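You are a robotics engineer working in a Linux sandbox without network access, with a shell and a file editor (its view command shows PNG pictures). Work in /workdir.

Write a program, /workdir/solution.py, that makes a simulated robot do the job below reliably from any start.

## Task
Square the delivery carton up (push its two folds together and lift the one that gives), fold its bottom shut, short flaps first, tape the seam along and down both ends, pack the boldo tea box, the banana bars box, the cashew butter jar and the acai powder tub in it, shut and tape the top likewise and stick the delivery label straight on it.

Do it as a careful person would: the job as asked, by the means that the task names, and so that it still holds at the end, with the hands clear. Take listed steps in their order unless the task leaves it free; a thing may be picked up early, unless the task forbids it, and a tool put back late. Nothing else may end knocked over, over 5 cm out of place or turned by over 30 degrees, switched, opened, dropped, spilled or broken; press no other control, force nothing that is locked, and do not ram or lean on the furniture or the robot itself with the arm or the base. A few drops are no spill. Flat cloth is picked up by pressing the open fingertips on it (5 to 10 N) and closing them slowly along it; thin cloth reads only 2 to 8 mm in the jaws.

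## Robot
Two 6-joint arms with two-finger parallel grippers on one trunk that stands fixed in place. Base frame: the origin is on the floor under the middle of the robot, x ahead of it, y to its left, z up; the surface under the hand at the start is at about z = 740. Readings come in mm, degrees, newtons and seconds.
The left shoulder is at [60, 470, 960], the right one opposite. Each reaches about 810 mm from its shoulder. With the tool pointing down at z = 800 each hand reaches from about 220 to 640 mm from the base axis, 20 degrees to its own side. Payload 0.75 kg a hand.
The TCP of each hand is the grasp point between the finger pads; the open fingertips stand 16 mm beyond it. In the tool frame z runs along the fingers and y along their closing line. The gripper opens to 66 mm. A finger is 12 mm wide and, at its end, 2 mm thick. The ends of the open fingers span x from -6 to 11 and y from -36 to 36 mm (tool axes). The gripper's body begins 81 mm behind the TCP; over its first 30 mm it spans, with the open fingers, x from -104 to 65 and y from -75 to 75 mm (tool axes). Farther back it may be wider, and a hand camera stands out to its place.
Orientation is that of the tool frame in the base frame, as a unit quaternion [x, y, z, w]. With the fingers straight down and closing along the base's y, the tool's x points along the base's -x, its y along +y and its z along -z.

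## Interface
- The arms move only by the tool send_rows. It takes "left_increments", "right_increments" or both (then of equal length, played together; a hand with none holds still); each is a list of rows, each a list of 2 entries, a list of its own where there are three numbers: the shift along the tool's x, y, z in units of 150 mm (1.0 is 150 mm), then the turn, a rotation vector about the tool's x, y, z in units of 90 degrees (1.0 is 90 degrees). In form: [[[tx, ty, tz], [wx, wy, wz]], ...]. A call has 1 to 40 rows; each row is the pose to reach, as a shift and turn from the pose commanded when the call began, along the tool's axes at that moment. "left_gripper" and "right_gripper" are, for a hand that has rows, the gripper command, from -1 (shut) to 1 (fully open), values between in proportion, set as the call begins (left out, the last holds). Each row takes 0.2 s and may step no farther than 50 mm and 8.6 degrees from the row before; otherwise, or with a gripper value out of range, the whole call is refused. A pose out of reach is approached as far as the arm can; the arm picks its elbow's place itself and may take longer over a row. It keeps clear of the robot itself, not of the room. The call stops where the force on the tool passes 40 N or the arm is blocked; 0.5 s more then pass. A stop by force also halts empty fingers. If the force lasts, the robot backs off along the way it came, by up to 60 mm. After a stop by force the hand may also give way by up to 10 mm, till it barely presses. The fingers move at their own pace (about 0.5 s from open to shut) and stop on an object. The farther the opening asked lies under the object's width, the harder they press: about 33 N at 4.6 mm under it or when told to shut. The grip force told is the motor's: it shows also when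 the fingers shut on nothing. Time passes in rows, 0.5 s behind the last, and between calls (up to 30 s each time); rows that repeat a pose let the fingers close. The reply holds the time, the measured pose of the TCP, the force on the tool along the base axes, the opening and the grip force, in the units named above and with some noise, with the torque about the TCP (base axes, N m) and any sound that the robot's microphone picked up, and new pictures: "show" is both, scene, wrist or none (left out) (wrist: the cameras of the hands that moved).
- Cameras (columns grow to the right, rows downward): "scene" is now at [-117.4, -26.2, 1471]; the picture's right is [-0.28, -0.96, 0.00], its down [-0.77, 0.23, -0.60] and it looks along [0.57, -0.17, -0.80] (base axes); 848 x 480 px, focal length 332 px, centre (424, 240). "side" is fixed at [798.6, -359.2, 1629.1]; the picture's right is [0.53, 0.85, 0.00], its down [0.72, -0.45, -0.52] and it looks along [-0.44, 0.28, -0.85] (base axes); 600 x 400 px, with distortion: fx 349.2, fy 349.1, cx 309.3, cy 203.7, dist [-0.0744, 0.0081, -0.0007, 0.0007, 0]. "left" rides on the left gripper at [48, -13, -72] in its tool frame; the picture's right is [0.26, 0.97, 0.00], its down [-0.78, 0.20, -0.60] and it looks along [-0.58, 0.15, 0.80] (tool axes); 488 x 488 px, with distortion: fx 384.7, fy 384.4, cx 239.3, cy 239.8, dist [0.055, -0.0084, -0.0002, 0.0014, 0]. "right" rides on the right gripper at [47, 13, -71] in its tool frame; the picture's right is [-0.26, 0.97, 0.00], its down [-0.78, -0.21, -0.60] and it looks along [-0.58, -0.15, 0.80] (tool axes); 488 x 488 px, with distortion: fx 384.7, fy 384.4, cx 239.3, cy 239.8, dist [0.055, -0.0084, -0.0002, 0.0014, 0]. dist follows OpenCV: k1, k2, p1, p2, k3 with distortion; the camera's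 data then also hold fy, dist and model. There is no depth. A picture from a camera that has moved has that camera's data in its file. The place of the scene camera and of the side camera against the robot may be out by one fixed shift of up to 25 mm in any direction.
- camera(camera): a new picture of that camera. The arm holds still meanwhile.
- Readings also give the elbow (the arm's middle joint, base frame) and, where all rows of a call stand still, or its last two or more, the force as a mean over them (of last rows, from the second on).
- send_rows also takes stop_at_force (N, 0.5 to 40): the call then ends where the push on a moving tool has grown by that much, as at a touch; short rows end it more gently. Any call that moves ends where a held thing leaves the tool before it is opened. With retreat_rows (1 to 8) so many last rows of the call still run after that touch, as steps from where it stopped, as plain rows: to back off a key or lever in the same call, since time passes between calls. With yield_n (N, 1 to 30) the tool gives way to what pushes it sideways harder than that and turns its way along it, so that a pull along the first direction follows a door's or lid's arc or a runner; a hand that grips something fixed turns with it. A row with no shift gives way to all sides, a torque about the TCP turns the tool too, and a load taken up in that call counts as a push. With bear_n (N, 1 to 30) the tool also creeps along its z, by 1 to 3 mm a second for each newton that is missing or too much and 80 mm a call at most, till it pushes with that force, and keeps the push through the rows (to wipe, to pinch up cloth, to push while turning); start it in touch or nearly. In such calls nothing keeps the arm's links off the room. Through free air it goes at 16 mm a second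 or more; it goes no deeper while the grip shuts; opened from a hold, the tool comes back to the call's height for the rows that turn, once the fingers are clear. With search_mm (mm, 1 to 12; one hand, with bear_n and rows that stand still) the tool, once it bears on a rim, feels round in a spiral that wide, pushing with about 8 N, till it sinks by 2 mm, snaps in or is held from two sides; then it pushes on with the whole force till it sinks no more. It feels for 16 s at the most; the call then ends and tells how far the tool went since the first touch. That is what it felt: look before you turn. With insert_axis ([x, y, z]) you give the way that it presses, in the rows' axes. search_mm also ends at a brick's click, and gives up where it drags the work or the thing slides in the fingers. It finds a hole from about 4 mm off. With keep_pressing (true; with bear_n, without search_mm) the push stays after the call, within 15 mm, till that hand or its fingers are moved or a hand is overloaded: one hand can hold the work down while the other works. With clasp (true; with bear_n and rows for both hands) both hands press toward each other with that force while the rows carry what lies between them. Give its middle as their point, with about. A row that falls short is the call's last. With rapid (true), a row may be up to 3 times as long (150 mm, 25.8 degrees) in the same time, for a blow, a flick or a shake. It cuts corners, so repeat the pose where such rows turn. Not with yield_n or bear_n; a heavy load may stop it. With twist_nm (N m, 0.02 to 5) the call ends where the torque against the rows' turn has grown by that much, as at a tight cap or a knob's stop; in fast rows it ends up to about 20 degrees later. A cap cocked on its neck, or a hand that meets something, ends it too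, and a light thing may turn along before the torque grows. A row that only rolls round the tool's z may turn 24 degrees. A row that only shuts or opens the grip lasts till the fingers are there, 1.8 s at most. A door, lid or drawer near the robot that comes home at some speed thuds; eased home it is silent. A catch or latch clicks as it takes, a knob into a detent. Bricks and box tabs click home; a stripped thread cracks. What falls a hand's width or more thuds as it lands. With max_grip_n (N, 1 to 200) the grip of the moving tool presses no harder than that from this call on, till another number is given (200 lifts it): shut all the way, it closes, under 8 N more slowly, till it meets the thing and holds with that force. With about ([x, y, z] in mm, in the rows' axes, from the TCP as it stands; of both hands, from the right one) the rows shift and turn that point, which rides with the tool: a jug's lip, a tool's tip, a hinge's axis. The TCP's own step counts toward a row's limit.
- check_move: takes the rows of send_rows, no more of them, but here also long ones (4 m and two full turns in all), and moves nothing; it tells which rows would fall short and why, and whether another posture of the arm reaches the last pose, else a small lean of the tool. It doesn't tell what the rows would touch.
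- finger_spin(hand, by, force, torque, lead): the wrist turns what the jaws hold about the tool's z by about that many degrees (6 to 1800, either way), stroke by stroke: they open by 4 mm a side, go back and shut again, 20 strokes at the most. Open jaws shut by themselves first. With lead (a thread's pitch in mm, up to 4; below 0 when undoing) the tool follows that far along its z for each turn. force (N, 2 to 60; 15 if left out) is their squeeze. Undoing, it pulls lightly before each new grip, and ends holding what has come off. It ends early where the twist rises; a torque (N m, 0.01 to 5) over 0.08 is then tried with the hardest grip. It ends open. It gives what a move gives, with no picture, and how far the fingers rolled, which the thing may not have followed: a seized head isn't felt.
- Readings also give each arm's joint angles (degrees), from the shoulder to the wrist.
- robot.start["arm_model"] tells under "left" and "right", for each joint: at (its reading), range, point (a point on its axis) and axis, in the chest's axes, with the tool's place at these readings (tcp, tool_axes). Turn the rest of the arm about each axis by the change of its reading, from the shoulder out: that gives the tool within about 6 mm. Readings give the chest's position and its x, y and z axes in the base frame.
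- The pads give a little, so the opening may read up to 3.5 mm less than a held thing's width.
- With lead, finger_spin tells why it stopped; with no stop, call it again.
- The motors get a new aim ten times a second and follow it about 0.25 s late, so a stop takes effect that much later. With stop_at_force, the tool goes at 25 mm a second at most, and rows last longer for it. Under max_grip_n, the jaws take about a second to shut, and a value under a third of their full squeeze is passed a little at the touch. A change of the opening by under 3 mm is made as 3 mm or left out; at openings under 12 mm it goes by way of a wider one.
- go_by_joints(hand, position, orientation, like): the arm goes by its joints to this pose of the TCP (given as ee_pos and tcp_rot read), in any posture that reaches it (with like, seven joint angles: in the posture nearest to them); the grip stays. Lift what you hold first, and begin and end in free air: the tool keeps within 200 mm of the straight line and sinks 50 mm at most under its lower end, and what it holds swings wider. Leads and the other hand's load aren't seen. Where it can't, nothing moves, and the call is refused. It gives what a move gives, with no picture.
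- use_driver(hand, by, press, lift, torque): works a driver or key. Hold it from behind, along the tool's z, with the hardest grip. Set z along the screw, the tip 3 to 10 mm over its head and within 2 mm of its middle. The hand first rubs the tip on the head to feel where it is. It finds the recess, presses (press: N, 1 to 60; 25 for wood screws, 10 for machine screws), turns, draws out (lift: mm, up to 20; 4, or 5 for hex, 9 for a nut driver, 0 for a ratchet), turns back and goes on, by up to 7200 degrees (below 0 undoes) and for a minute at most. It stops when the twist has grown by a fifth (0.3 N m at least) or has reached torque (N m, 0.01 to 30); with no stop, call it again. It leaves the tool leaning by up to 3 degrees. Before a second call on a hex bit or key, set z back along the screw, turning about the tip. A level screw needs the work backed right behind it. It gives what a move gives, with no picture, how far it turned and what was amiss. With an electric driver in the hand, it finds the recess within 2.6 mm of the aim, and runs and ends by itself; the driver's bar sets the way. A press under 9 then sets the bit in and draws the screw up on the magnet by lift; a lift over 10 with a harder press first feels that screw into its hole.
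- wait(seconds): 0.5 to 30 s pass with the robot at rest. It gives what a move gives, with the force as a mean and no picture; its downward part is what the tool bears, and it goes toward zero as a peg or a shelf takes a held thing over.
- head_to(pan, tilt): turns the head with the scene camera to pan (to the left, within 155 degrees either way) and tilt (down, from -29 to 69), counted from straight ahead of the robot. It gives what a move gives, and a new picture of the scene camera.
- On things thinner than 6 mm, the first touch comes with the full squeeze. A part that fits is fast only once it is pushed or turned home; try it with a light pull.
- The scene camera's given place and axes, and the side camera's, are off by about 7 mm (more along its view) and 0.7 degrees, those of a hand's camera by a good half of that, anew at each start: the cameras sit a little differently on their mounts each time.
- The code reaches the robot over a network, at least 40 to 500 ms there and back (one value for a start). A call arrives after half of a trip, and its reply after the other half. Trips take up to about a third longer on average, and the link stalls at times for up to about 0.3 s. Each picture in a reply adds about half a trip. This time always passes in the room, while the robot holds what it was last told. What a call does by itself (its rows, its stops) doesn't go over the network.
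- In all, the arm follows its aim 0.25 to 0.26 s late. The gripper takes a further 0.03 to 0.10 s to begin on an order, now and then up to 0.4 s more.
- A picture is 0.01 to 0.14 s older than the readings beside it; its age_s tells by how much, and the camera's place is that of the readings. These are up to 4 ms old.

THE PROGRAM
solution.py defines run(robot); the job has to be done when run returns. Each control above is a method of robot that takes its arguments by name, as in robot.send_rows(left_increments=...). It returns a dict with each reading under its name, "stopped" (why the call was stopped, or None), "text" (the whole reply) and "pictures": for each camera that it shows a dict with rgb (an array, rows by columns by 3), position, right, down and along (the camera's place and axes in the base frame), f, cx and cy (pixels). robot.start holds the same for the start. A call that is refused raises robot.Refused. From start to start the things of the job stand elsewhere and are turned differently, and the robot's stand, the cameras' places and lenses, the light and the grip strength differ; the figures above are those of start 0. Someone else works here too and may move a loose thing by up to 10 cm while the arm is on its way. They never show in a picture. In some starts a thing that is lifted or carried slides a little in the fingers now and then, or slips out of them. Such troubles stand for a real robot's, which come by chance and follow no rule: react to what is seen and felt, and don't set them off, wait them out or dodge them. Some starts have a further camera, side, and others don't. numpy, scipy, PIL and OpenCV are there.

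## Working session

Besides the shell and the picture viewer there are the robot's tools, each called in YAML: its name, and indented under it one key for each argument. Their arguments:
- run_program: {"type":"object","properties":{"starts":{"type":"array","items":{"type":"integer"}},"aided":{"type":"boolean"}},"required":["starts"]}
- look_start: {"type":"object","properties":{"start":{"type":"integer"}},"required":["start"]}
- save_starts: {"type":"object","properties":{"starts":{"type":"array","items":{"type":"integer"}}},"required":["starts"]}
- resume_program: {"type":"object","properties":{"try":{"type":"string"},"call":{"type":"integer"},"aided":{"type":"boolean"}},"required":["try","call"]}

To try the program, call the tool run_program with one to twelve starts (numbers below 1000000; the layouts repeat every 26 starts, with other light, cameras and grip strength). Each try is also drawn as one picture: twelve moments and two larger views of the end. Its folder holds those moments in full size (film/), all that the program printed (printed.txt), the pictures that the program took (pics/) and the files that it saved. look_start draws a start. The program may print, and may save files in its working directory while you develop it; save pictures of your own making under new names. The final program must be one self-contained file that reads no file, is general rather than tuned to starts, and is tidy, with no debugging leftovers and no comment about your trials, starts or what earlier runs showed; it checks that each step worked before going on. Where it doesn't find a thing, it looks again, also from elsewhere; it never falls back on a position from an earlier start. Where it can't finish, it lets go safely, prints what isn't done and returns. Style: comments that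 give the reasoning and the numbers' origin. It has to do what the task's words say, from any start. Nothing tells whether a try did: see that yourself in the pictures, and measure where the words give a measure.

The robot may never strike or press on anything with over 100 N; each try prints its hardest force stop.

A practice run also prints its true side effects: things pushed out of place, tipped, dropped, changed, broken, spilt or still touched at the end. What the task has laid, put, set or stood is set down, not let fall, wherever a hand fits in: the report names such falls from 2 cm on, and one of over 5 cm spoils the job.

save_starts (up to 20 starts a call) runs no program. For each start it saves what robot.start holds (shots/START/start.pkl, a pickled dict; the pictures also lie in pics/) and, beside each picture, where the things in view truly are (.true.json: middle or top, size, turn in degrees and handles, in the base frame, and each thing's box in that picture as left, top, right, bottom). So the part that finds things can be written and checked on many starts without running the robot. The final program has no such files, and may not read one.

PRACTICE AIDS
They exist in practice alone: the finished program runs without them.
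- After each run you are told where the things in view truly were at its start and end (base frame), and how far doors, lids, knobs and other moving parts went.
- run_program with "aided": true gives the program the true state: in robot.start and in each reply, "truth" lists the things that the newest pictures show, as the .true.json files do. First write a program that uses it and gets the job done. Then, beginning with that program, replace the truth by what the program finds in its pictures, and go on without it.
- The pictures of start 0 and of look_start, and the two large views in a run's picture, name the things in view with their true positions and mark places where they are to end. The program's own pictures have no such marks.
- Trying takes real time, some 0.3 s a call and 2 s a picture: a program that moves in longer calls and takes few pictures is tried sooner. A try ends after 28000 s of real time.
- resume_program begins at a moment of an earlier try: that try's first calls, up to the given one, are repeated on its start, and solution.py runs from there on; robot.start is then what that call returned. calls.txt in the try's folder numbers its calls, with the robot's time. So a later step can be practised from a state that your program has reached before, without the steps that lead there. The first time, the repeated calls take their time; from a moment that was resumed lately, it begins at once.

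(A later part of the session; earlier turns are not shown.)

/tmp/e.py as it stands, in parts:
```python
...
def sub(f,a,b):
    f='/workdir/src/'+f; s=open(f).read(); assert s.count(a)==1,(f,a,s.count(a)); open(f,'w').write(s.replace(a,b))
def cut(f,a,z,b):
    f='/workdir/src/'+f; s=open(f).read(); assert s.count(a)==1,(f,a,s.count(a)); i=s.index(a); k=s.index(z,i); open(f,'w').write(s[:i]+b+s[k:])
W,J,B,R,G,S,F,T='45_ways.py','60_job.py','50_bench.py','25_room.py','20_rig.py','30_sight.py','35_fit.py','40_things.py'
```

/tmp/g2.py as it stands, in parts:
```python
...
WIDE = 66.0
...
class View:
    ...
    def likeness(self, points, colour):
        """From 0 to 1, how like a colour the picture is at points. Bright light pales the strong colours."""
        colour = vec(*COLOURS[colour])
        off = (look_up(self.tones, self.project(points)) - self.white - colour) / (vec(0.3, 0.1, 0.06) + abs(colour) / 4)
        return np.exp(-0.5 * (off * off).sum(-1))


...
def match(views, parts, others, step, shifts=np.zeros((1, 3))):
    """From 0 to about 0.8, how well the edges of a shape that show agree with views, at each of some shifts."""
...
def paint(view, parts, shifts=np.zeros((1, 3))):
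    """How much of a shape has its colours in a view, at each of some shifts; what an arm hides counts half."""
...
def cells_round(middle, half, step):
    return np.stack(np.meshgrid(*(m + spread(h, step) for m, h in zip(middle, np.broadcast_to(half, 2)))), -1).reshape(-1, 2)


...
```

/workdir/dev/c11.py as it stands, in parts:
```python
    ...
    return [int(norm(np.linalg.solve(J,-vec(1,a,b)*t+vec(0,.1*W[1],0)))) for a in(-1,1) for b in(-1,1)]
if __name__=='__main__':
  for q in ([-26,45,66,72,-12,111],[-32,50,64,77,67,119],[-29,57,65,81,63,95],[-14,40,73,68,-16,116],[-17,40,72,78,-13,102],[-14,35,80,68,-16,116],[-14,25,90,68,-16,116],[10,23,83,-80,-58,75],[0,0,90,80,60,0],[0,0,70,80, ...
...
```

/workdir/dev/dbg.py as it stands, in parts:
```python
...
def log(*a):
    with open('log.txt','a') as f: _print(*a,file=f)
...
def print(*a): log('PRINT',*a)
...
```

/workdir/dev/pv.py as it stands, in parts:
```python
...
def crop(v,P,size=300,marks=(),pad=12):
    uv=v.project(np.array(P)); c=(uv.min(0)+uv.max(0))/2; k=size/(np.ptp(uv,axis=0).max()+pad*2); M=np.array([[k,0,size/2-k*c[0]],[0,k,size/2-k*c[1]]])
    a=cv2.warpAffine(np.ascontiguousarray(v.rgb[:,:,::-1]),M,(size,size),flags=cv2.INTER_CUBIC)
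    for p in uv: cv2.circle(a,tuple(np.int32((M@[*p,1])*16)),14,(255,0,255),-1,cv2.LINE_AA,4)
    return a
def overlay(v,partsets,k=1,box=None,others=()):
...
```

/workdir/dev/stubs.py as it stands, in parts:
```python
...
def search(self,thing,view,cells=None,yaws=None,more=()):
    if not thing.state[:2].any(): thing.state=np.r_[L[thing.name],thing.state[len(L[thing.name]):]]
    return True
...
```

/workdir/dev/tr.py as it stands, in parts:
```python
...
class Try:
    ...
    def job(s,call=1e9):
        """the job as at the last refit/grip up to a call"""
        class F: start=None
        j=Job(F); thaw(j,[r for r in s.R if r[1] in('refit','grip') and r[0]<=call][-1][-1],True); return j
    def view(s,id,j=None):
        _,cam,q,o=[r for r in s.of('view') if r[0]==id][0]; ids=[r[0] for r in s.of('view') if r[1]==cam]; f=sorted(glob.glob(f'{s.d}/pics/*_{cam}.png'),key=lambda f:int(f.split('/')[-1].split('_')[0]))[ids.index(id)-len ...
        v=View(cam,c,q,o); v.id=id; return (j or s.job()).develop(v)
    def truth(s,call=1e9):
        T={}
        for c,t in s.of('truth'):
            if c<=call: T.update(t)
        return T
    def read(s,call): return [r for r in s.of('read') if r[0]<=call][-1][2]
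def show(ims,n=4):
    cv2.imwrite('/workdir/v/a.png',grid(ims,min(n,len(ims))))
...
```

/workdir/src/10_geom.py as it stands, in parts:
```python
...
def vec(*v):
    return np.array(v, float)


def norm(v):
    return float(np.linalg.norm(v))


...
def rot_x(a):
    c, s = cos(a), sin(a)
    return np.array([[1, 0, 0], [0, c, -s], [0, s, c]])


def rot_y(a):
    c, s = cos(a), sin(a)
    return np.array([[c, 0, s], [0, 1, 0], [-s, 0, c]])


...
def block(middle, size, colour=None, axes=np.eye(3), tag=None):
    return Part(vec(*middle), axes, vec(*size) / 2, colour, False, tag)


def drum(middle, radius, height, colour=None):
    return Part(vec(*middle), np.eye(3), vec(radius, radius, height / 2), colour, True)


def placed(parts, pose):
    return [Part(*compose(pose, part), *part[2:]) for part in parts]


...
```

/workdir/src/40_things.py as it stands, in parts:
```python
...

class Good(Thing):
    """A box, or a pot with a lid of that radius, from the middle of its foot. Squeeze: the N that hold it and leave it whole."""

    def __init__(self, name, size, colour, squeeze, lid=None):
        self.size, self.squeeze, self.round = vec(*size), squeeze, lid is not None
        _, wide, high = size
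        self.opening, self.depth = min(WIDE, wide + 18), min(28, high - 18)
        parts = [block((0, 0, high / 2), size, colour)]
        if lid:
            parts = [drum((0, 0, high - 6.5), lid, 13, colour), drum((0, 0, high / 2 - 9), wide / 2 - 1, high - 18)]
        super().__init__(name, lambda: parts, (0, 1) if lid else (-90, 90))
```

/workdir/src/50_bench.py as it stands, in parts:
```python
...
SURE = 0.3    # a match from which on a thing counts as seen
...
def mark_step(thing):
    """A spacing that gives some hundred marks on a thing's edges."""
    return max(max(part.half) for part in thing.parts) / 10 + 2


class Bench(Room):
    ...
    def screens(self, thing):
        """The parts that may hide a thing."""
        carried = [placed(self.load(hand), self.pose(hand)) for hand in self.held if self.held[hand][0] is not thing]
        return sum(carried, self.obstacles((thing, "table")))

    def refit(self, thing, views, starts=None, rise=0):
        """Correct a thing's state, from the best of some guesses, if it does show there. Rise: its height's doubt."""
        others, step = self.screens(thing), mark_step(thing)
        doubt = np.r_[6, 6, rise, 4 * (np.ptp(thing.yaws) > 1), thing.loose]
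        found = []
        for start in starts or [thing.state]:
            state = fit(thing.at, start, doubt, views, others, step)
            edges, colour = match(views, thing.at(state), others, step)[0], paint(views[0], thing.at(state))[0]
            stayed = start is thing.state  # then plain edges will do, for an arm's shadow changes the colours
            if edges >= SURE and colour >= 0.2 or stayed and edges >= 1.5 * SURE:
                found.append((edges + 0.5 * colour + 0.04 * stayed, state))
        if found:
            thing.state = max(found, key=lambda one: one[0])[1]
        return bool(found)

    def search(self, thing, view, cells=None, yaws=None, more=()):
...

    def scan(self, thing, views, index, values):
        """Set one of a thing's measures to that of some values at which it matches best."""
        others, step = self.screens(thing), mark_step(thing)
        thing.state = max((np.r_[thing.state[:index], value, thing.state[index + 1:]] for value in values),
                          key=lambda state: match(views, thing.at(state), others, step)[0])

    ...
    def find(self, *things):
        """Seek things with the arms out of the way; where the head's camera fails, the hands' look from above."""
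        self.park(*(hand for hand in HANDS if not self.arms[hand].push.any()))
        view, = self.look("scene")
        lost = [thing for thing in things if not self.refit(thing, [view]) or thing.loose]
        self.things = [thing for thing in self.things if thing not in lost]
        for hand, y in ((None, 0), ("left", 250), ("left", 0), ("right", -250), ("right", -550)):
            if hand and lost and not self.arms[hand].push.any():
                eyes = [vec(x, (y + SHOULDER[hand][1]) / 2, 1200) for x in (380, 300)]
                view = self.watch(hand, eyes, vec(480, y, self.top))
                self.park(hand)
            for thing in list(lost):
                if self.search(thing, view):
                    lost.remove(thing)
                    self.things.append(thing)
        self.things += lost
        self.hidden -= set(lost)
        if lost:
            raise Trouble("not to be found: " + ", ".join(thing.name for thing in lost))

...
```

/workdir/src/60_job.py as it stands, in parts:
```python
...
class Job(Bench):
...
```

```bash
cd /workdir/dev && sed -n 140,244p ../src/10_geom.py; cat > tp1.py <<'E'
from tr import *
import re
C=[]
for f in sorted(glob.glob('/workdir/runs/089*/log.txt')):
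    t=Try(os.path.dirname(f))
    for l in open(f):
        m=re.match(r'DROPPED (.*) (\d+) (\S+) (\S+) (\d+)',l)
        if m:
            name,id=m[1],int(m[2]); T=t.truth(id)[name]
            if T['centre'][2]>700: C.append((t,name,id,eval(m[3]),T))
if __name__=='__main__':
    ims=[]
    for t,name,id,p,T in C:
        j=t.job(id); v=t.view(id,j); c=vec(*T['centre']); a=crop(v,[c+d for d in (60*X,-60*X,60*Y,-60*Y)],190)
        cv2.putText(a,t.d[-2:]+' '+name[:4]+' %d'%T['tilt'],(2,14),0,.5,(0,0,255),1); ims.append(a)
        print(t.d[-2:],T)
    show(ims,8)
E
python3 tp1.py | cut -c1-170
```

```text
def placed(parts, pose):
    return [Part(*compose(pose, part), *part[2:]) for part in parts]


def stacked(parts):
    """The parts' middles, axes and half sizes, each as one array."""
    return [np.array([part[k] for part in parts]) for k in range(3)]


def gaps_to(points, parts):
    """Each point's distance from the nearest part; below 0 inside."""
    middle, axes, half = stacked(parts)
    local = (points - middle[:, None]) @ axes
    drums = [part.round for part in parts]
    local[drums, :, 0], local[drums, :, 1] = np.hypot(local[drums, :, 0], local[drums, :, 1]), 0
    out = np.abs(local) - half[:, None]
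    return (np.linalg.norm(np.maximum(out, 0), axis=2) + np.minimum(out.max(2), 0)).min(0)


def filling(parts):
    """Spheres that fill the parts, each as x, y, z and radius."""
    spheres = []
    for part in parts:
        radius = min(12, *part.half)
        room = part.half - radius
        grid = np.array(list(itertools.product(*(np.linspace(-r, r, 1 + int(np.ceil(r / 18))) for r in room))))
        if part.round:
            grid[:, :2] /= np.maximum(1, np.hypot(grid[:, :1], grid[:, 1:2]) / (room[0] + 1e-9))
        spheres.append(np.c_[part.middle + grid @ part.axes.T, np.full(len(grid), radius)])
    return np.vstack(spheres)


def gap_between(spheres, parts):
    return (gaps_to(spheres[:, :3], parts) - spheres[:, 3]).min()


# ---------------------------------------------------------------- kinematics
# Link lengths and ranges as robot.start["arm_model"] gives them, without the
# fixed third joint. The left arm counts three of its joints the other way.
SHOULDER = {"left": vec(60, 470, 960), "right": vec(60, -470, 960)}
SENSE = {"left": vec(-1, 1, 1, -1, 1, -1), "right": np.ones(6)}
ELBOW, FOREARM, HAND = vec(60, 0, 300), 300.0, 199.7
LOWEST = vec(-175, -104, 2, -175, -105, -175) + 3
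HIGHEST = vec(175, 70, 178, 175, 126, 175) - 3
BENT = 8.0       # rows fall short where the wrist is straighter than this
STRETCH = 583.0  # shoulder to wrist at most; nearer the straight arm's 606, friction reads as 40 N
TIP = 16.0       # the fingertips' stand beyond the TCP


def chain(hand, q):
    """The TCP's pose, and each joint's axis with a point on it."""
    q = q * SENSE[hand]
    waist = rot_z(q[0])
    upper = waist @ rot_y(q[1])
    fore = upper @ rot_y(q[2] - 90)
    rolled = fore @ rot_x(q[3])
    bent = rolled @ rot_y(q[4])
    shoulder = SHOULDER[hand]
    elbow = shoulder + upper @ ELBOW
    wrist = elbow + fore[:, 0] * FOREARM
    axes = np.array([Z, waist[:, 1], waist[:, 1], fore[:, 0], rolled[:, 1], bent[:, 0]])
    pose = wrist + bent[:, 0] * HAND, bent @ rot_x(q[5]) @ rot_y(90)
    return pose, axes * SENSE[hand][:, None], np.array([shoulder, shoulder, elbow, wrist, wrist, wrist])


def forward(hand, q):
    return chain(hand, q)[0]


def stretch(hand, pose):
    """How far the wrist is from the shoulder."""
    return norm(pose[0] - pose[1][:, 2] * HAND - SHOULDER[hand])


def posture(hand, pose, bend=1):
    """The joint angles for a pose with the wrist bent to the side of that sign; None if out of reach."""
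    p, R = pose
    d = p - R[:, 2] * HAND - SHOULDER[hand]
    far, upper = norm(d), norm(ELBOW)
    if not 100 < far < STRETCH:
        return None
    crank = atan2(ELBOW[0], ELBOW[2])
    waist = atan2(d[1], d[0])
    lift = atan2(np.hypot(d[0], d[1]), d[2]) - crank \
        - acos((upper ** 2 + far ** 2 - FOREARM ** 2) / (2 * upper * far))
    elbow = 180 + crank - acos((upper ** 2 + FOREARM ** 2 - far ** 2) / (2 * upper * FOREARM))
    M = (rot_z(waist) @ rot_y(lift + elbow - 90)).T @ R @ rot_y(-90)
    s = np.sign(bend)
    q = SENSE[hand] * (waist, lift, elbow, atan2(s * M[1, 0], -s * M[2, 0]), s * acos(M[0, 0]),
                       atan2(s * M[0, 1], s * M[0, 2]))
    return q if np.all(q >= LOWEST) and np.all(q <= HIGHEST) and abs(q[4]) >= BENT else None


def weight_torques(hand, q, load):
    """Gravity's torque on each joint (N m), with rough link masses and a load (kg) at the TCP."""
    (p, R), axes, points = chain(hand, q)
    torques = np.zeros(6)
    for mass, at, joints in ((0.85, points[2], 2), (0.6, points[3], 3),
                             (0.7, p - 100 * R[:, 2], 6), (load, p, 6)):
        arms = np.cross(at - points[:joints], -Z)
        torques[:joints] += mass * 9.81e-3 * (arms * axes[:joints]).sum(1)
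    return torques


11 {'name': 'acai powder tub', 'centre': [528.0, 384.0, 777.0], 'size': [52.0, 52.0, 75.0], 'yaw': 48.0, 'tilt': 180, 'foot_top_z': [740.0, 815.0]}
11 {'name': 'cashew butter jar', 'centre': [426.0, 284.0, 767.0], 'size': [54.0, 54.0, 66.0], 'yaw': -68.0, 'tilt': 90, 'foot_top_z': [739.0, 795.0]}
11 {'name': 'banana bars box', 'centre': [449.0, 98.0, 761.0], 'size': [100.0, 45.0, 42.0], 'yaw': -145.0, 'tilt': 0, 'foot_top_z': [740.0, 782.0]}
11 {'name': 'boldo tea box', 'centre': [401.0, 353.0, 765.0], 'size': [100.0, 50.0, 60.0], 'yaw': -178.0, 'tilt': 90, 'foot_top_z': [740.0, 790.0]}
14 {'name': 'acai powder tub', 'centre': [506.0, 333.0, 777.0], 'size': [52.0, 52.0, 75.0], 'yaw': 37.0, 'tilt': 180, 'foot_top_z': [740.0, 815.0]}
14 {'name': 'cashew butter jar', 'centre': [510.0, 269.0, 767.0], 'size': [54.0, 54.0, 66.0], 'yaw': 172.0, 'tilt': 90, 'foot_top_z': [739.0, 795.0]}
14 {'name': 'banana bars box', 'centre': [442.0, 149.0, 761.0], 'size': [100.0, 45.0, 42.0], 'yaw': -125.0, 'tilt': 0, 'foot_top_z': [740.0, 782.0]}
14 {'name': 'boldo tea box', 'centre': [407.0, 307.0, 770.0], 'size': [100.0, 50.0, 60.0], 'yaw': -138.0, 'tilt': 0, 'foot_top_z': [740.0, 800.0]}
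19 {'name': 'cashew butter jar', 'centre': [475.0, 356.0, 767.0], 'size': [54.0, 54.0, 66.0], 'yaw': -108.0, 'tilt': 90, 'foot_top_z': [733.0, 801.0]}
19 {'name': 'banana bars box', 'centre': [522.0, 277.0, 790.0], 'size': [100.0, 45.0, 42.0], 'yaw': -112.0, 'tilt': 90, 'foot_top_z': [740.0, 840.0]}
19 {'name': 'boldo tea box', 'centre': [408.0, 258.0, 770.0], 'size': [100.0, 50.0, 60.0], 'yaw': -89.0, 'tilt': 0, 'foot_top_z': [740.0, 800.0]}
t2 {'name': 'acai powder tub', 'centre': [447.0, 416.0, 766.0], 'size': [52.0, 52.0, 75.0], 'yaw': 8.0, 'tilt': 90, 'foot_top_z': [729.0, 803.0]}
t2 {'name': 'cashew butter jar', 'centre': [425.0, 206.0, 767.0], 'size': [54.0, 54.0, 66.0], 'yaw': -125.0, 'tilt': 90, 'foot_top_z': [735.0, 798.0]}
t2 {'name': 'banana bars box', 'centre': [485.0, 324.0, 761.0], 'size': [100.0, 45.0, 42.0], 'yaw': -42.0, 'tilt': 0, 'foot_top_z': [740.0, 782.0]}
t2 {'name': 'boldo tea box', 'centre': [357.0, 330.0, 770.0], 'size': [100.0, 50.0, 60.0], 'yaw': -61.0, 'tilt': 0, 'foot_top_z': [740.0, 800.0]}
20 {'name': 'acai powder tub', 'centre': [593.0, 462.0, 766.0], 'size': [52.0, 52.0, 75.0], 'yaw': -74.0, 'tilt': 90, 'foot_top_z': [737.0, 795.0]}
20 {'name': 'cashew butter jar', 'centre': [432.0, 468.0, 767.0], 'size': [54.0, 54.0, 66.0], 'yaw': -162.0, 'tilt': 90, 'foot_top_z': [731.0, 803.0]}
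20 {'name': 'banana bars box', 'centre': [475.0, 331.0, 761.0], 'size': [100.0, 45.0, 42.0], 'yaw': 150.0, 'tilt': 0, 'foot_top_z': [740.0, 782.0]}
24 {'name': 'acai powder tub', 'centre': [515.0, 278.0, 766.0], 'size': [52.0, 52.0, 75.0], 'yaw': 25.0, 'tilt': 90, 'foot_top_z': [731.0, 801.0]}
24 {'name': 'cashew butter jar', 'centre': [352.0, 198.0, 767.0], 'size': [54.0, 54.0, 66.0], 'yaw': 66.0, 'tilt': 90, 'foot_top_z': [729.0, 805.0]}
24 {'name': 'banana bars box', 'centre': [409.0, 278.0, 761.0], 'size': [100.0, 45.0, 42.0], 'yaw': -12.0, 'tilt': 0, 'foot_top_z': [740.0, 782.0]}
24 {'name': 'boldo tea box', 'centre': [544.0, 28.0, 765.0], 'size': [100.0, 50.0, 60.0], 'yaw': -111.0, 'tilt': 90, 'foot_top_z': [740.0, 790.0]}
25 {'name': 'cashew butter jar', 'centre': [402.0, 169.0, 767.0], 'size': [54.0, 54.0, 66.0], 'yaw': 35.0, 'tilt': 90, 'foot_top_z': [735.0, 799.0]}
25 {'name': 'banana bars box', 'centre': [538.0, 4.0, 765.0], 'size': [100.0, 45.0, 42.0], 'yaw': 44.0, 'tilt': 5, 'foot_top_z': [740.0, 790.0]}
25 {'name': 'boldo tea box', 'centre': [592.0, 272.0, 765.0], 'size': [100.0, 50.0, 60.0], 'yaw': 138.0, 'tilt': 90, 'foot_top_z': [740.0, 790.0]}
t8 {'name': 'acai powder tub', 'centre': [547.0, 326.0, 766.0], 'size': [52.0, 52.0, 75.0], 'yaw': 13.0, 'tilt': 90, 'foot_top_z': [734.0, 798.0]}
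t8 {'name': 'cashew butter jar', 'centre': [338.0, 318.0, 773.0], 'size': [54.0, 54.0, 66.0], 'yaw': -64.0, 'tilt': 0, 'foot_top_z': [740.0, 806.0]}
t8 {'name': 'banana bars box', 'centre': [508.0, 1.0, 767.0], 'size': [100.0, 45.0, 42.0], 'yaw': -138.0, 'tilt': 84, 'foot_top_z': [740.0, 794.0]}
```

View /workdir/v/a.png

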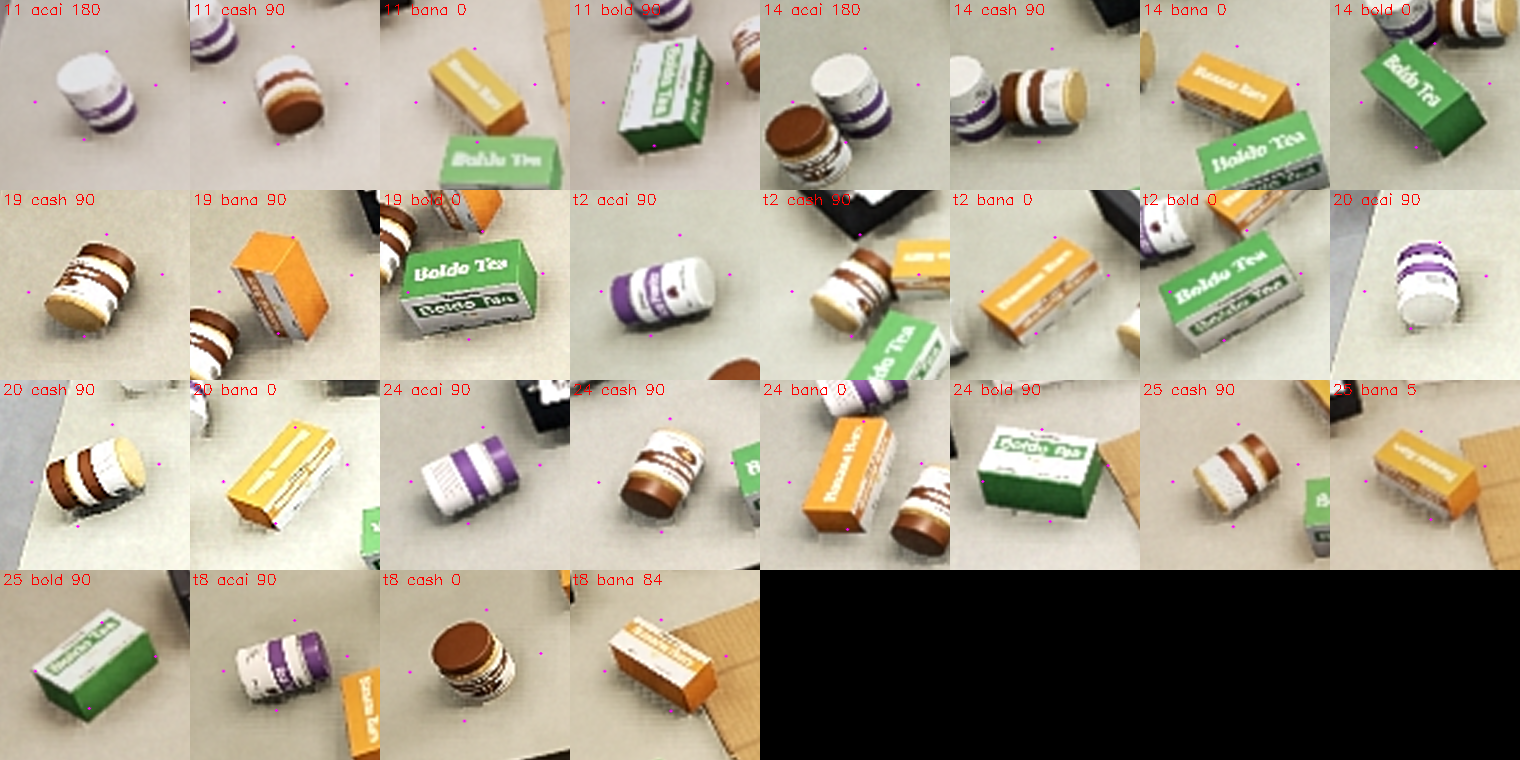

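```bash
cd /workdir/dev && cat e.py && cp -r ../src /tmp/src_before_tip && python3 - <<'E'
from e import *
s=open('/workdir/src/40_things.py').read()
i=s.index('class Good(Thing):')
s=s[:i]+'''class Good(Thing):
    """A box, or a pot with a lid of that radius, from the middle of its foot. Squeeze: the N that hold it and leave it whole."""

    def __init__(self, name, size, colour, squeeze, lid=None):
        super().__init__(name, None)
        self.upright, self.colour, self.squeeze, self.lid = vec(*size), colour, squeeze, lid
        self.tilts = (0, 90, 180) if lid else (0, 90)
        self.tip(0)

    def tip(self, tilt):
        """Take it to stand upright, or to have fallen on its side or its top; it is handled as it lies."""
        _, wide, high = self.upright
        axes = rot_y(tilt) if self.lid else rot_x(tilt)
        self.tilt, self.size, self.round = tilt, abs(axes @ self.upright).round(), bool(self.lid) and tilt != 90
        self.yaws = (0, 1) if self.round else (-180, 180) if self.lid else (-90, 90)
        self.opening, self.depth = min(WIDE, self.size[1] + 18), min(28, self.size[2] - 18)
        colour = None if tilt else self.colour
        parts, spots = [block((0, 0, 0), self.upright, colour)], [(x, 0, 8) for x in (-35, 0, 35)]
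        if self.lid:
            parts = [drum((0, 0, high / 2 - 6.5), self.lid, 13, colour), drum((0, 0, -9), wide / 2 - 1, high - 18)]
            spots = [(0, 0, 0)] if self.round else [(high / 2 - 6.5, 0, wide - 2)]
        parts = placed(parts, (self.size * Z / 2, axes)) + [block(spot, (6, 6, 0.2), self.colour) for spot in spots if tilt]
        self.shape = lambda: parts


'''
open('/workdir/src/40_things.py','w').write(s)
sub(B,'''        if found:
            thing.state = max(found, key=lambda one: one[0])[1]
        return bool(found)
''','''        score, thing.state = max(found, key=lambda one: one[0])
        return score
''')
sub(B,'''        found = []
        for start in starts''','''        found = [(0, thing.state)]
        for start in starts''')
sub(B,'''"""Correct a thing's state, from the best of some guesses, if it does show there. Rise: its height's doubt."""''','''"""Correct a thing's state from the best of some guesses; tells how well it shows, 0 if not. Rise: its height's doubt."""''')
E
cat > tp2.py <<'E'
from tp1 import *
ims=[]
for t,name,id,p,T in C:
    j=t.job(id); v=t.view(id+int(os.environ.get('H',0)),j) if not os.environ.get('H') else t.view(min(r[0] for r in t.of('view') if r[0]>id),j)
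    g=next(g for g in j.berths if g.name==name); j.things=[x for x in j.things if x is not g]; R=[]; s0=g.state.copy(); s0[:2]=p[:2]; t0=time.time()
    for tilt in g.tilts:
        g.tip(tilt); g.state=s0.copy(); sc=j.search(g,v); R.append((sc,tilt,g.state,match([v],g.parts,j.screens(g),mark_step(g))[0],paint(v,g.parts)[0]))
    b=max(R,key=lambda r:r[0]); g.tip(b[1]); g.state=b[2]
    print(t.d[-2:],name[:4],T['tilt'],'->',b[1],' | '.join('%d: %.2f e%.2f c%.2f d%d'%(r[1],r[0],r[3],r[4],norm(r[2][:2]-T['centre'][:2])) for r in R),'%.0fs'%(time.time()-t0))
    ims.append(overlay(v,[g.parts],4 if v.name=='scene' else 1,190))
show(ims,8)
E
python3 tp2.py
```

```text
import sys; sys.path.insert(0,'/workdir/dev')
def sub(f,a,b):
    f='/workdir/src/'+f; s=open(f).read(); assert s.count(a)==1,(f,a,s.count(a)); open(f,'w').write(s.replace(a,b))
def cut(f,a,z,b):
    f='/workdir/src/'+f; s=open(f).read(); assert s.count(a)==1,(f,a,s.count(a)); i=s.index(a); k=s.index(z,i); open(f,'w').write(s[:i]+b+s[k:])
W,J,B,R,G,S,F,T='45_ways.py','60_job.py','50_bench.py','25_room.py','20_rig.py','30_sight.py','35_fit.py','40_things.py'
11 acai 180 -> 180 0: 0.00 e-0.03 c0.01 d97 | 90: 0.00 e0.03 c0.01 d97 | 180: 0.54 e0.30 c0.47 d12 1s
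11 cash 90 -> 90 0: 0.62 e0.38 c0.48 d53 | 90: 0.94 e0.49 c0.89 d4 | 180: 0.68 e0.34 c0.68 d9 1s
11 bana 0 -> 0 0: 0.84 e0.54 c0.59 d4 | 90: 0.80 e0.55 c0.50 d5 1s
11 bold 90 -> 0 0: 0.00 e-0.01 c0.02 d50 | 90: 0.00 e-0.00 c0.08 d50 1s
14 acai 180 -> 180 0: 0.00 e0.01 c0.01 d101 | 90: 0.00 e0.01 c0.01 d101 | 180: 0.44 e0.32 c0.23 d11 1s
14 cash 90 -> 90 0: 0.00 e-0.03 c0.01 d78 | 90: 0.84 e0.45 c0.79 d4 | 180: 0.00 e-0.03 c0.00 d78 1s
14 bana 0 -> 0 0: 0.99 e0.58 c0.81 d5 | 90: 0.88 e0.56 c0.66 d5 1s
14 bold 0 -> 0 0: 0.91 e0.57 c0.68 d4 | 90: 0.67 e0.37 c0.60 d4 1s
19 cash 90 -> 90 0: 0.00 e-0.00 c0.03 d61 | 90: 0.87 e0.46 c0.82 d4 | 180: 0.00 e-0.02 c0.01 d61 1s
19 bana 90 -> 0 0: 0.55 e0.38 c0.33 d37 | 90: 0.00 e-0.03 c0.10 d42 1s
19 bold 0 -> 0 0: 0.99 e0.65 c0.67 d4 | 90: 0.62 e0.49 c0.26 d10 1s
t2 acai 90 -> 90 0: 0.00 e0.00 c0.01 d91 | 90: 0.81 e0.37 c0.88 d11 | 180: 0.00 e0.00 c0.01 d91 1s
t2 cash 90 -> 90 0: 0.00 e-0.10 c0.01 d50 | 90: 0.73 e0.36 c0.74 d540 | 180: 0.00 e-0.05 c0.01 d50 1s
t2 bana 0 -> 0 0: 0.94 e0.52 c0.85 d5 | 90: 0.76 e0.35 c0.81 d10 1s
t2 bold 0 -> 0 0: 0.99 e0.60 c0.78 d6 | 90: 0.67 e0.35 c0.64 d14 1s
20 acai 90 -> 90 0: 0.00 e0.18 c0.01 d72 | 90: 0.80 e0.41 c0.77 d3 | 180: 0.00 e0.10 c0.00 d72 1s
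20 cash 90 -> 90 0: 0.00 e-0.02 c0.00 d56 | 90: 0.86 e0.38 c0.95 d2 | 180: 0.00 e-0.02 c0.00 d56 1s
20 bana 0 -> 0 0: 0.91 e0.55 c0.71 d1 | 90: 0.66 e0.30 c0.71 d12 1s
24 acai 90 -> 90 0: 0.00 e0.03 c0.04 d13 | 90: 0.91 e0.44 c0.94 d5 | 180: 0.00 e0.13 c0.06 d13 1s
24 cash 90 -> 90 0: 0.00 e0.00 c0.00 d62 | 90: 0.86 e0.45 c0.82 d2 | 180: 0.00 e-0.03 c0.00 d62 1s
24 bana 0 -> 0 0: 1.02 e0.60 c0.84 d4 | 90: 0.86 e0.59 c0.53 d3 1s
24 bold 90 -> 90 0: 0.00 e0.06 c0.05 d86 | 90: 0.78 e0.60 c0.37 d4 1s
25 cash 90 -> 90 0: 0.00 e0.00 c0.00 d93 | 90: 0.79 e0.43 c0.73 d598 | 180: 0.00 e0.00 c0.00 d93 1s
25 bana 5 -> 90 0: 0.75 e0.39 c0.72 d7 | 90: 0.78 e0.44 c0.68 d7 1s
25 bold 90 -> 90 0: 0.00 e-0.01 c0.09 d64 | 90: 0.74 e0.60 c0.27 d0 1s
t8 acai 90 -> 90 0: 0.00 e-0.02 c0.01 d92 | 90: 0.84 e0.37 c0.94 d1 | 180: 0.00 e-0.00 c0.01 d92 1s
t8 cash 0 -> 0 0: 1.05 e0.58 c0.95 d2 | 90: 0.87 e0.39 c0.96 d10 | 180: 0.86 e0.36 c0.98 d43 1s
t8 bana 84 -> 0 0: 0.00 e0.02 c0.00 d78 | 90: 0.00 e0.02 c0.00 d78 1s
```

View /workdir/v/a.png

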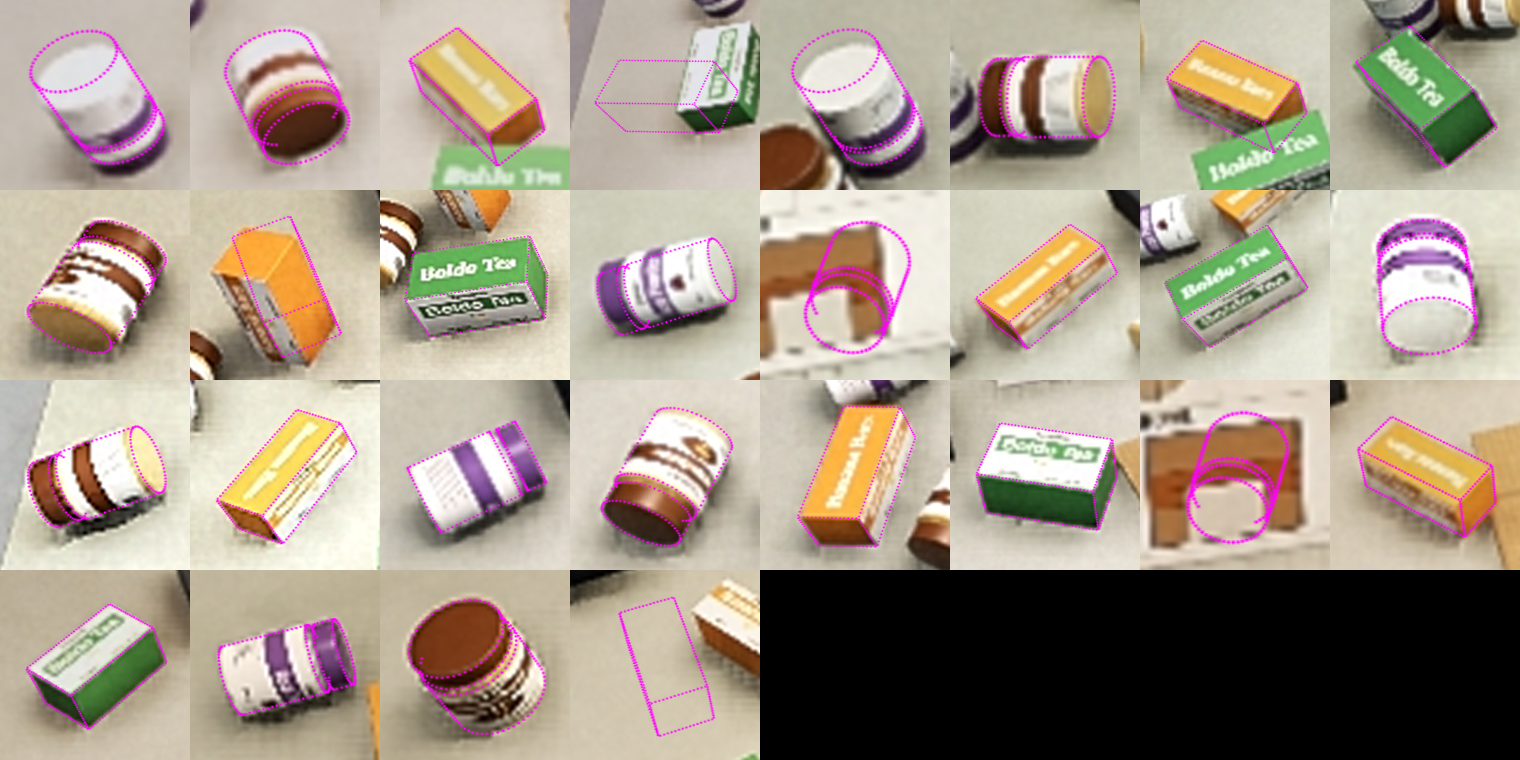

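```bash
cd /workdir/dev && python3 - <<'E'
from e import *
cut(T,'''        parts, spots = [block((0, 0, 0), self.upright''','''        self.shape = lambda''','''        parts = [block((0, 0, 0), self.upright, colour)]
        if self.lid:
            parts = [drum((0, 0, high / 2 - 6.5), self.lid, 13, colour), drum((0, 0, -9), wide / 2 - 1, high - 18)]
        parts = placed(parts, (self.size * Z / 2, axes))
        if self.lid and tilt == 90:
            parts.append(block((high / 2 - 6.5, 0, wide - 2), (6, 6, 0.2), self.colour))
''')
sub(B,'''    def scan(self, thing,''','''    def search_fallen(self, good, view):
        """Seek a good upright anywhere, and toppled within 240 mm, where it has to show twice as plainly."""
        state, cells = good.state, cells_round(good.state[:2], 240, 6)
        found = [(1e-6, good.tilt, state)]
        for tilt in good.tilts:
            good.tip(tilt)
            score = self.search(good, view, cells if tilt else None)
            found.append((score * (not tilt or score > 2 * SURE), tilt, good.state))
            good.state = state
        score, tilt, good.state = max(found, key=lambda one: one[0])
        good.tip(tilt)
        return score > SURE

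    def scan(self, thing,''')
sub(B,'''                if self.search(thing, view):
                    lost''','''                if (self.search_fallen if isinstance(thing, Good) else self.search)(thing, view):
                    lost''')
E
cat > tp2.py <<'E'
from tp1 import *
ims=[]; old=Job.search
def spy(j,g,v,*a):
    sc=old(j,g,v,*a); R.append((sc,g.tilt,g.state,match([v],g.parts,j.screens(g),mark_step(g))[0],paint(v,g.parts)[0])); return sc
Job.search=spy
for t,name,id,p,T in C:
    j=t.job(id); v=t.view(id,j) if not os.environ.get('H') else t.view(min(r[0] for r in t.of('view') if r[0]>id),j)
    g=next(g for g in j.berths if g.name==name); j.things=[x for x in j.things if x is not g]; R=[]; g.state[:2]=p[:2]; t0=time.time(); g.tip(0)
    ok=j.search_fallen(g,v)
    print(t.d[-2:],name[:4],T['tilt'],'->',g.tilt,ok,' | '.join('%d: %.2f e%.2f d%d'%(r[1],r[0],r[3],norm(r[2][:2]-T['centre'][:2])) for r in R if r[0]),'%.0fs'%(time.time()-t0))
    ims.append(overlay(v,[g.parts],4 if v.name=='scene' else 1,190))
show(ims,8)
E
python3 tp2.py; H=1 python3 tp2.py
```

```text
11 acai 180 -> 0 False 180: 0.59 e0.44 d214 1s
11 cash 90 -> 90 True 0: 0.62 e0.38 d53 | 90: 0.91 e0.52 d3 | 180: 0.58 e0.43 d151 1s
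11 bana 0 -> 0 True 0: 0.84 e0.54 d4 | 90: 0.70 e0.55 d6 0s
11 bold 90 -> 90 True 90: 0.72 e0.57 d3 1s
14 acai 180 -> 180 True 180: 0.65 e0.50 d5 1s
14 cash 90 -> 90 True 90: 0.75 e0.34 d7 | 180: 0.66 e0.51 d73 1s
14 bana 0 -> 0 True 0: 0.99 e0.58 d5 | 90: 0.70 e0.55 d8 1s
14 bold 0 -> 0 True 0: 0.91 e0.57 d4 | 90: 0.54 e0.39 d2 1s
19 cash 90 -> 90 True 90: 0.88 e0.42 d5 | 180: 0.59 e0.44 d272 1s
19 bana 90 -> 0 True 0: 0.55 e0.38 d37 | 90: 0.55 e0.40 d238 1s
19 bold 0 -> 0 True 0: 0.99 e0.65 d4 | 90: 0.65 e0.50 d12 1s
t2 acai 90 -> 90 True 90: 0.84 e0.42 d7 | 180: 0.61 e0.46 d188 1s
t2 cash 90 -> 90 True 90: 0.86 e0.41 d7 1s
t2 bana 0 -> 0 True 0: 0.94 e0.52 d5 | 90: 0.66 e0.51 d10 1s
t2 bold 0 -> 0 True 0: 0.99 e0.60 d6 | 90: 0.67 e0.52 d5 1s
20 acai 90 -> 90 True 90: 0.80 e0.41 d3 1s
20 cash 90 -> 90 True 90: 0.87 e0.40 d1 1s
20 bana 0 -> 0 True 0: 0.91 e0.55 d1 | 90: 0.68 e0.53 d4 1s
24 acai 90 -> 90 True 90: 0.93 e0.47 d4 | 180: 0.63 e0.48 d214 1s
24 cash 90 -> 90 True 90: 0.84 e0.44 d2 | 180: 0.50 e0.35 d234 1s
24 bana 0 -> 0 True 0: 1.02 e0.60 d4 | 90: 0.74 e0.59 d3 1s
24 bold 90 -> 90 True 90: 0.74 e0.59 d4 0s
25 cash 90 -> 90 True 90: 0.83 e0.41 d4 | 180: 0.69 e0.54 d246 1s
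25 bana 5 -> 0 True 0: 0.75 e0.39 d7 | 90: 0.73 e0.58 d200 1s
25 bold 90 -> 90 True 90: 0.75 e0.60 d1 1s
t8 acai 90 -> 90 True 90: 0.84 e0.37 d1 | 180: 0.53 e0.38 d130 1s
t8 cash 0 -> 0 True 0: 1.05 e0.58 d2 | 90: 0.87 e0.39 d52 | 180: 0.60 e0.45 d2 1s
t8 bana 84 -> 90 True 90: 0.71 e0.56 d177 1s
11 acai 180 -> 0 False  1s
11 cash 90 -> 0 False  1s
11 bana 0 -> 0 True 0: 0.90 e0.53 d4 | 90: 0.61 e0.46 d4 0s
11 bold 90 -> 0 False  0s
14 acai 180 -> 0 False  1s
14 cash 90 -> 0 False  1s
14 bana 0 -> 0 False 90: 0.52 e0.37 d4 0s
14 bold 0 -> 0 True 0: 0.63 e0.35 d3 0s
19 cash 90 -> 90 True 90: 0.77 e0.34 d4 1s
19 bana 90 -> 0 False  1s
19 bold 0 -> 0 True 0: 0.69 e0.40 d4 0s
t2 acai 90 -> 0 False  1s
t2 cash 90 -> 90 True 90: 0.73 e0.31 d7 1s
t2 bana 0 -> 0 False  0s
t2 bold 0 -> 0 False  0s
20 acai 90 -> 90 True 90: 0.74 e0.31 d4 1s
20 cash 90 -> 0 False  1s
20 bana 0 -> 0 True 0: 0.79 e0.56 d2 | 90: 0.50 e0.35 d2 1s
24 acai 90 -> 90 True 90: 0.74 e0.31 d5 1s
24 cash 90 -> 90 True 90: 0.61 e0.31 d2 1s
24 bana 0 -> 0 False 90: 0.59 e0.44 d5 0s
24 bold 90 -> 0 True 0: 0.46 e0.31 d205 0s
25 cash 90 -> 90 True 90: 0.80 e0.37 d4 1s
25 bana 5 -> 0 False  0s
25 bold 90 -> 0 False  0s
t8 acai 90 -> 0 False  1s
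t8 cash 0 -> 0 True 0: 0.75 e0.37 d2 1s
t8 bana 84 -> 0 False  0s
```

```bash
cd /workdir/dev && python3 - <<'E'
from e import *
cut(B,'''        """Seek a good upright anywhere''','''        found = [(1e-6''','''        """Seek a good upright anywhere, and toppled where its colour shows within 240 mm; that has to match twice as well."""
        state, cells = good.state, cells_round(good.state[:2], 240, 6)
        like = np.mean([view.likeness(cells @ np.eye(2, 3) + vec(x, y, self.top + z), good.colour)
                        for x, y, z in itertools.product((-20, 0, 20), (-20, 0, 20), (15, 35))], 0)
        cells = cells[like >= 0.6 * like.max()]
''')
sub(B,"score * (not tilt or score > 2 * SURE)","score * (not tilt or score > 2 * SURE and like.max() > 0.15)")
E
sed -i 's/^        cells = cells\[like >= 0.6/        print("%.2f"%like.max(),end=" ")\n&/' ../src/50_bench.py; python3 tp2.py; sed -i '/print("%.2f"%like/d' ../src/50_bench.py
```

```text
0.07 11 acai 180 -> 0 False 180: 0.59 e0.44 d2 0s
0.38 11 cash 90 -> 90 True 0: 0.62 e0.38 d53 | 90: 0.91 e0.52 d3 | 180: 0.52 e0.37 d21 0s
0.42 11 bana 0 -> 0 True 0: 0.84 e0.54 d4 | 90: 0.70 e0.55 d6 0s
0.27 11 bold 90 -> 90 True 90: 0.72 e0.57 d1 0s
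0.06 14 acai 180 -> 0 False 180: 0.65 e0.50 d5 0s
0.24 14 cash 90 -> 0 False 90: 0.60 e0.36 d27 0s
0.56 14 bana 0 -> 0 True 0: 0.99 e0.58 d5 | 90: 0.70 e0.55 d8 0s
0.67 14 bold 0 -> 0 True 0: 0.91 e0.57 d4 | 90: 0.54 e0.39 d2 0s
0.19 19 cash 90 -> 0 False  0s
0.39 19 bana 90 -> 0 True 0: 0.55 e0.38 d37 | 90: 0.54 e0.39 d25 0s
0.55 19 bold 0 -> 0 True 0: 0.99 e0.65 d4 | 90: 0.65 e0.50 d12 0s
0.21 t2 acai 90 -> 0 False  0s
0.22 t2 cash 90 -> 0 False  0s
0.55 t2 bana 0 -> 0 True 0: 0.94 e0.52 d5 | 90: 0.66 e0.51 d7 0s
0.58 t2 bold 0 -> 0 True 0: 0.99 e0.60 d6 | 90: 0.67 e0.52 d5 0s
0.28 20 acai 90 -> 90 True 90: 0.74 e0.33 d30 0s
0.33 20 cash 90 -> 0 False  0s
0.49 20 bana 0 -> 0 True 0: 0.91 e0.55 d1 | 90: 0.68 e0.53 d4 0s
0.29 24 acai 90 -> 90 True 90: 0.93 e0.47 d4 | 180: 0.45 e0.30 d14 0s
0.20 24 cash 90 -> 90 True 90: 0.84 e0.44 d2 0s
0.51 24 bana 0 -> 0 True 0: 1.02 e0.60 d4 | 90: 0.74 e0.59 d3 0s
0.22 24 bold 90 -> 90 True 90: 0.60 e0.45 d1 0s
0.25 25 cash 90 -> 0 False  0s
0.60 25 bana 5 -> 0 True 0: 0.75 e0.39 d7 | 90: 0.61 e0.46 d2 0s
0.25 25 bold 90 -> 90 True 90: 0.75 e0.60 d1 0s
0.35 t8 acai 90 -> 90 True 90: 0.84 e0.37 d1 0s
0.63 t8 cash 0 -> 0 True 0: 1.05 e0.58 d2 | 90: 0.87 e0.39 d52 | 180: 0.51 e0.36 d31 0s
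0.35 t8 bana 84 -> 0 False  0s
```

```bash
cd /workdir/dev && python3 - <<'E'
from e import *
cut(B,'''        like = np.mean([view.likeness''','''        score, tilt, good.state = max''','''        spots = cells[view.likeness(cells @ np.eye(2, 3) + (self.top + 25) * Z, good.colour) > 0.4]
        found = [(1e-6, good.tilt, state)]
        for tilt in good.tilts if len(spots) else (0,):
            good.tip(tilt)
            score = self.search(good, view, cells[cdist(cells, spots).min(1) < 35] if tilt else None)
            found.append((score * (not tilt or score > 1.9 * SURE), tilt, good.state))
            good.state = state
''')
E
python3 tp2.py
```

```text
11 acai 180 -> 180 True 180: 0.59 e0.44 d2 0s
11 cash 90 -> 90 True 0: 0.62 e0.38 d53 | 90: 0.91 e0.52 d3 | 180: 0.52 e0.37 d21 0s
11 bana 0 -> 0 True 0: 0.84 e0.54 d4 | 90: 0.71 e0.56 d3 0s
11 bold 90 -> 90 True 90: 0.72 e0.57 d3 0s
14 acai 180 -> 180 True 180: 0.65 e0.50 d5 0s
14 cash 90 -> 90 True 90: 0.75 e0.34 d7 | 180: 0.61 e0.46 d71 0s
14 bana 0 -> 0 True 0: 0.99 e0.58 d5 | 90: 0.70 e0.55 d8 0s
14 bold 0 -> 0 True 0: 0.91 e0.57 d4 | 90: 0.54 e0.39 d2 0s
19 cash 90 -> 90 True 90: 0.88 e0.42 d5 0s
19 bana 90 -> 0 True 0: 0.55 e0.38 d37 | 90: 0.54 e0.39 d25 0s
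19 bold 0 -> 0 True 0: 0.99 e0.65 d4 | 90: 0.66 e0.51 d7 0s
t2 acai 90 -> 90 True 90: 0.84 e0.42 d7 0s
t2 cash 90 -> 90 True 90: 0.86 e0.41 d7 0s
t2 bana 0 -> 0 True 0: 0.94 e0.52 d5 | 90: 0.66 e0.51 d10 0s
t2 bold 0 -> 0 True 0: 0.99 e0.60 d6 | 90: 0.67 e0.52 d5 0s
20 acai 90 -> 90 True 90: 0.80 e0.41 d3 0s
20 cash 90 -> 90 True 90: 0.87 e0.40 d1 0s
20 bana 0 -> 0 True 0: 0.91 e0.55 d1 | 90: 0.68 e0.53 d4 0s
24 acai 90 -> 90 True 90: 0.93 e0.47 d4 | 180: 0.45 e0.30 d14 0s
24 cash 90 -> 90 True 90: 0.84 e0.44 d2 0s
24 bana 0 -> 0 True 0: 1.02 e0.60 d4 | 90: 0.74 e0.59 d3 0s
24 bold 90 -> 90 True 90: 0.74 e0.59 d4 0s
25 cash 90 -> 90 True 90: 0.83 e0.41 d4 | 180: 0.51 e0.36 d134 0s
25 bana 5 -> 0 True 0: 0.75 e0.39 d7 | 90: 0.61 e0.46 d2 0s
25 bold 90 -> 90 True 90: 0.75 e0.60 d1 0s
t8 acai 90 -> 90 True 90: 0.84 e0.37 d1 0s
t8 cash 0 -> 0 True 0: 1.05 e0.58 d2 | 90: 0.87 e0.39 d52 | 180: 0.55 e0.40 d128 0s
t8 bana 84 -> 90 True 90: 0.59 e0.44 d4 0s
```

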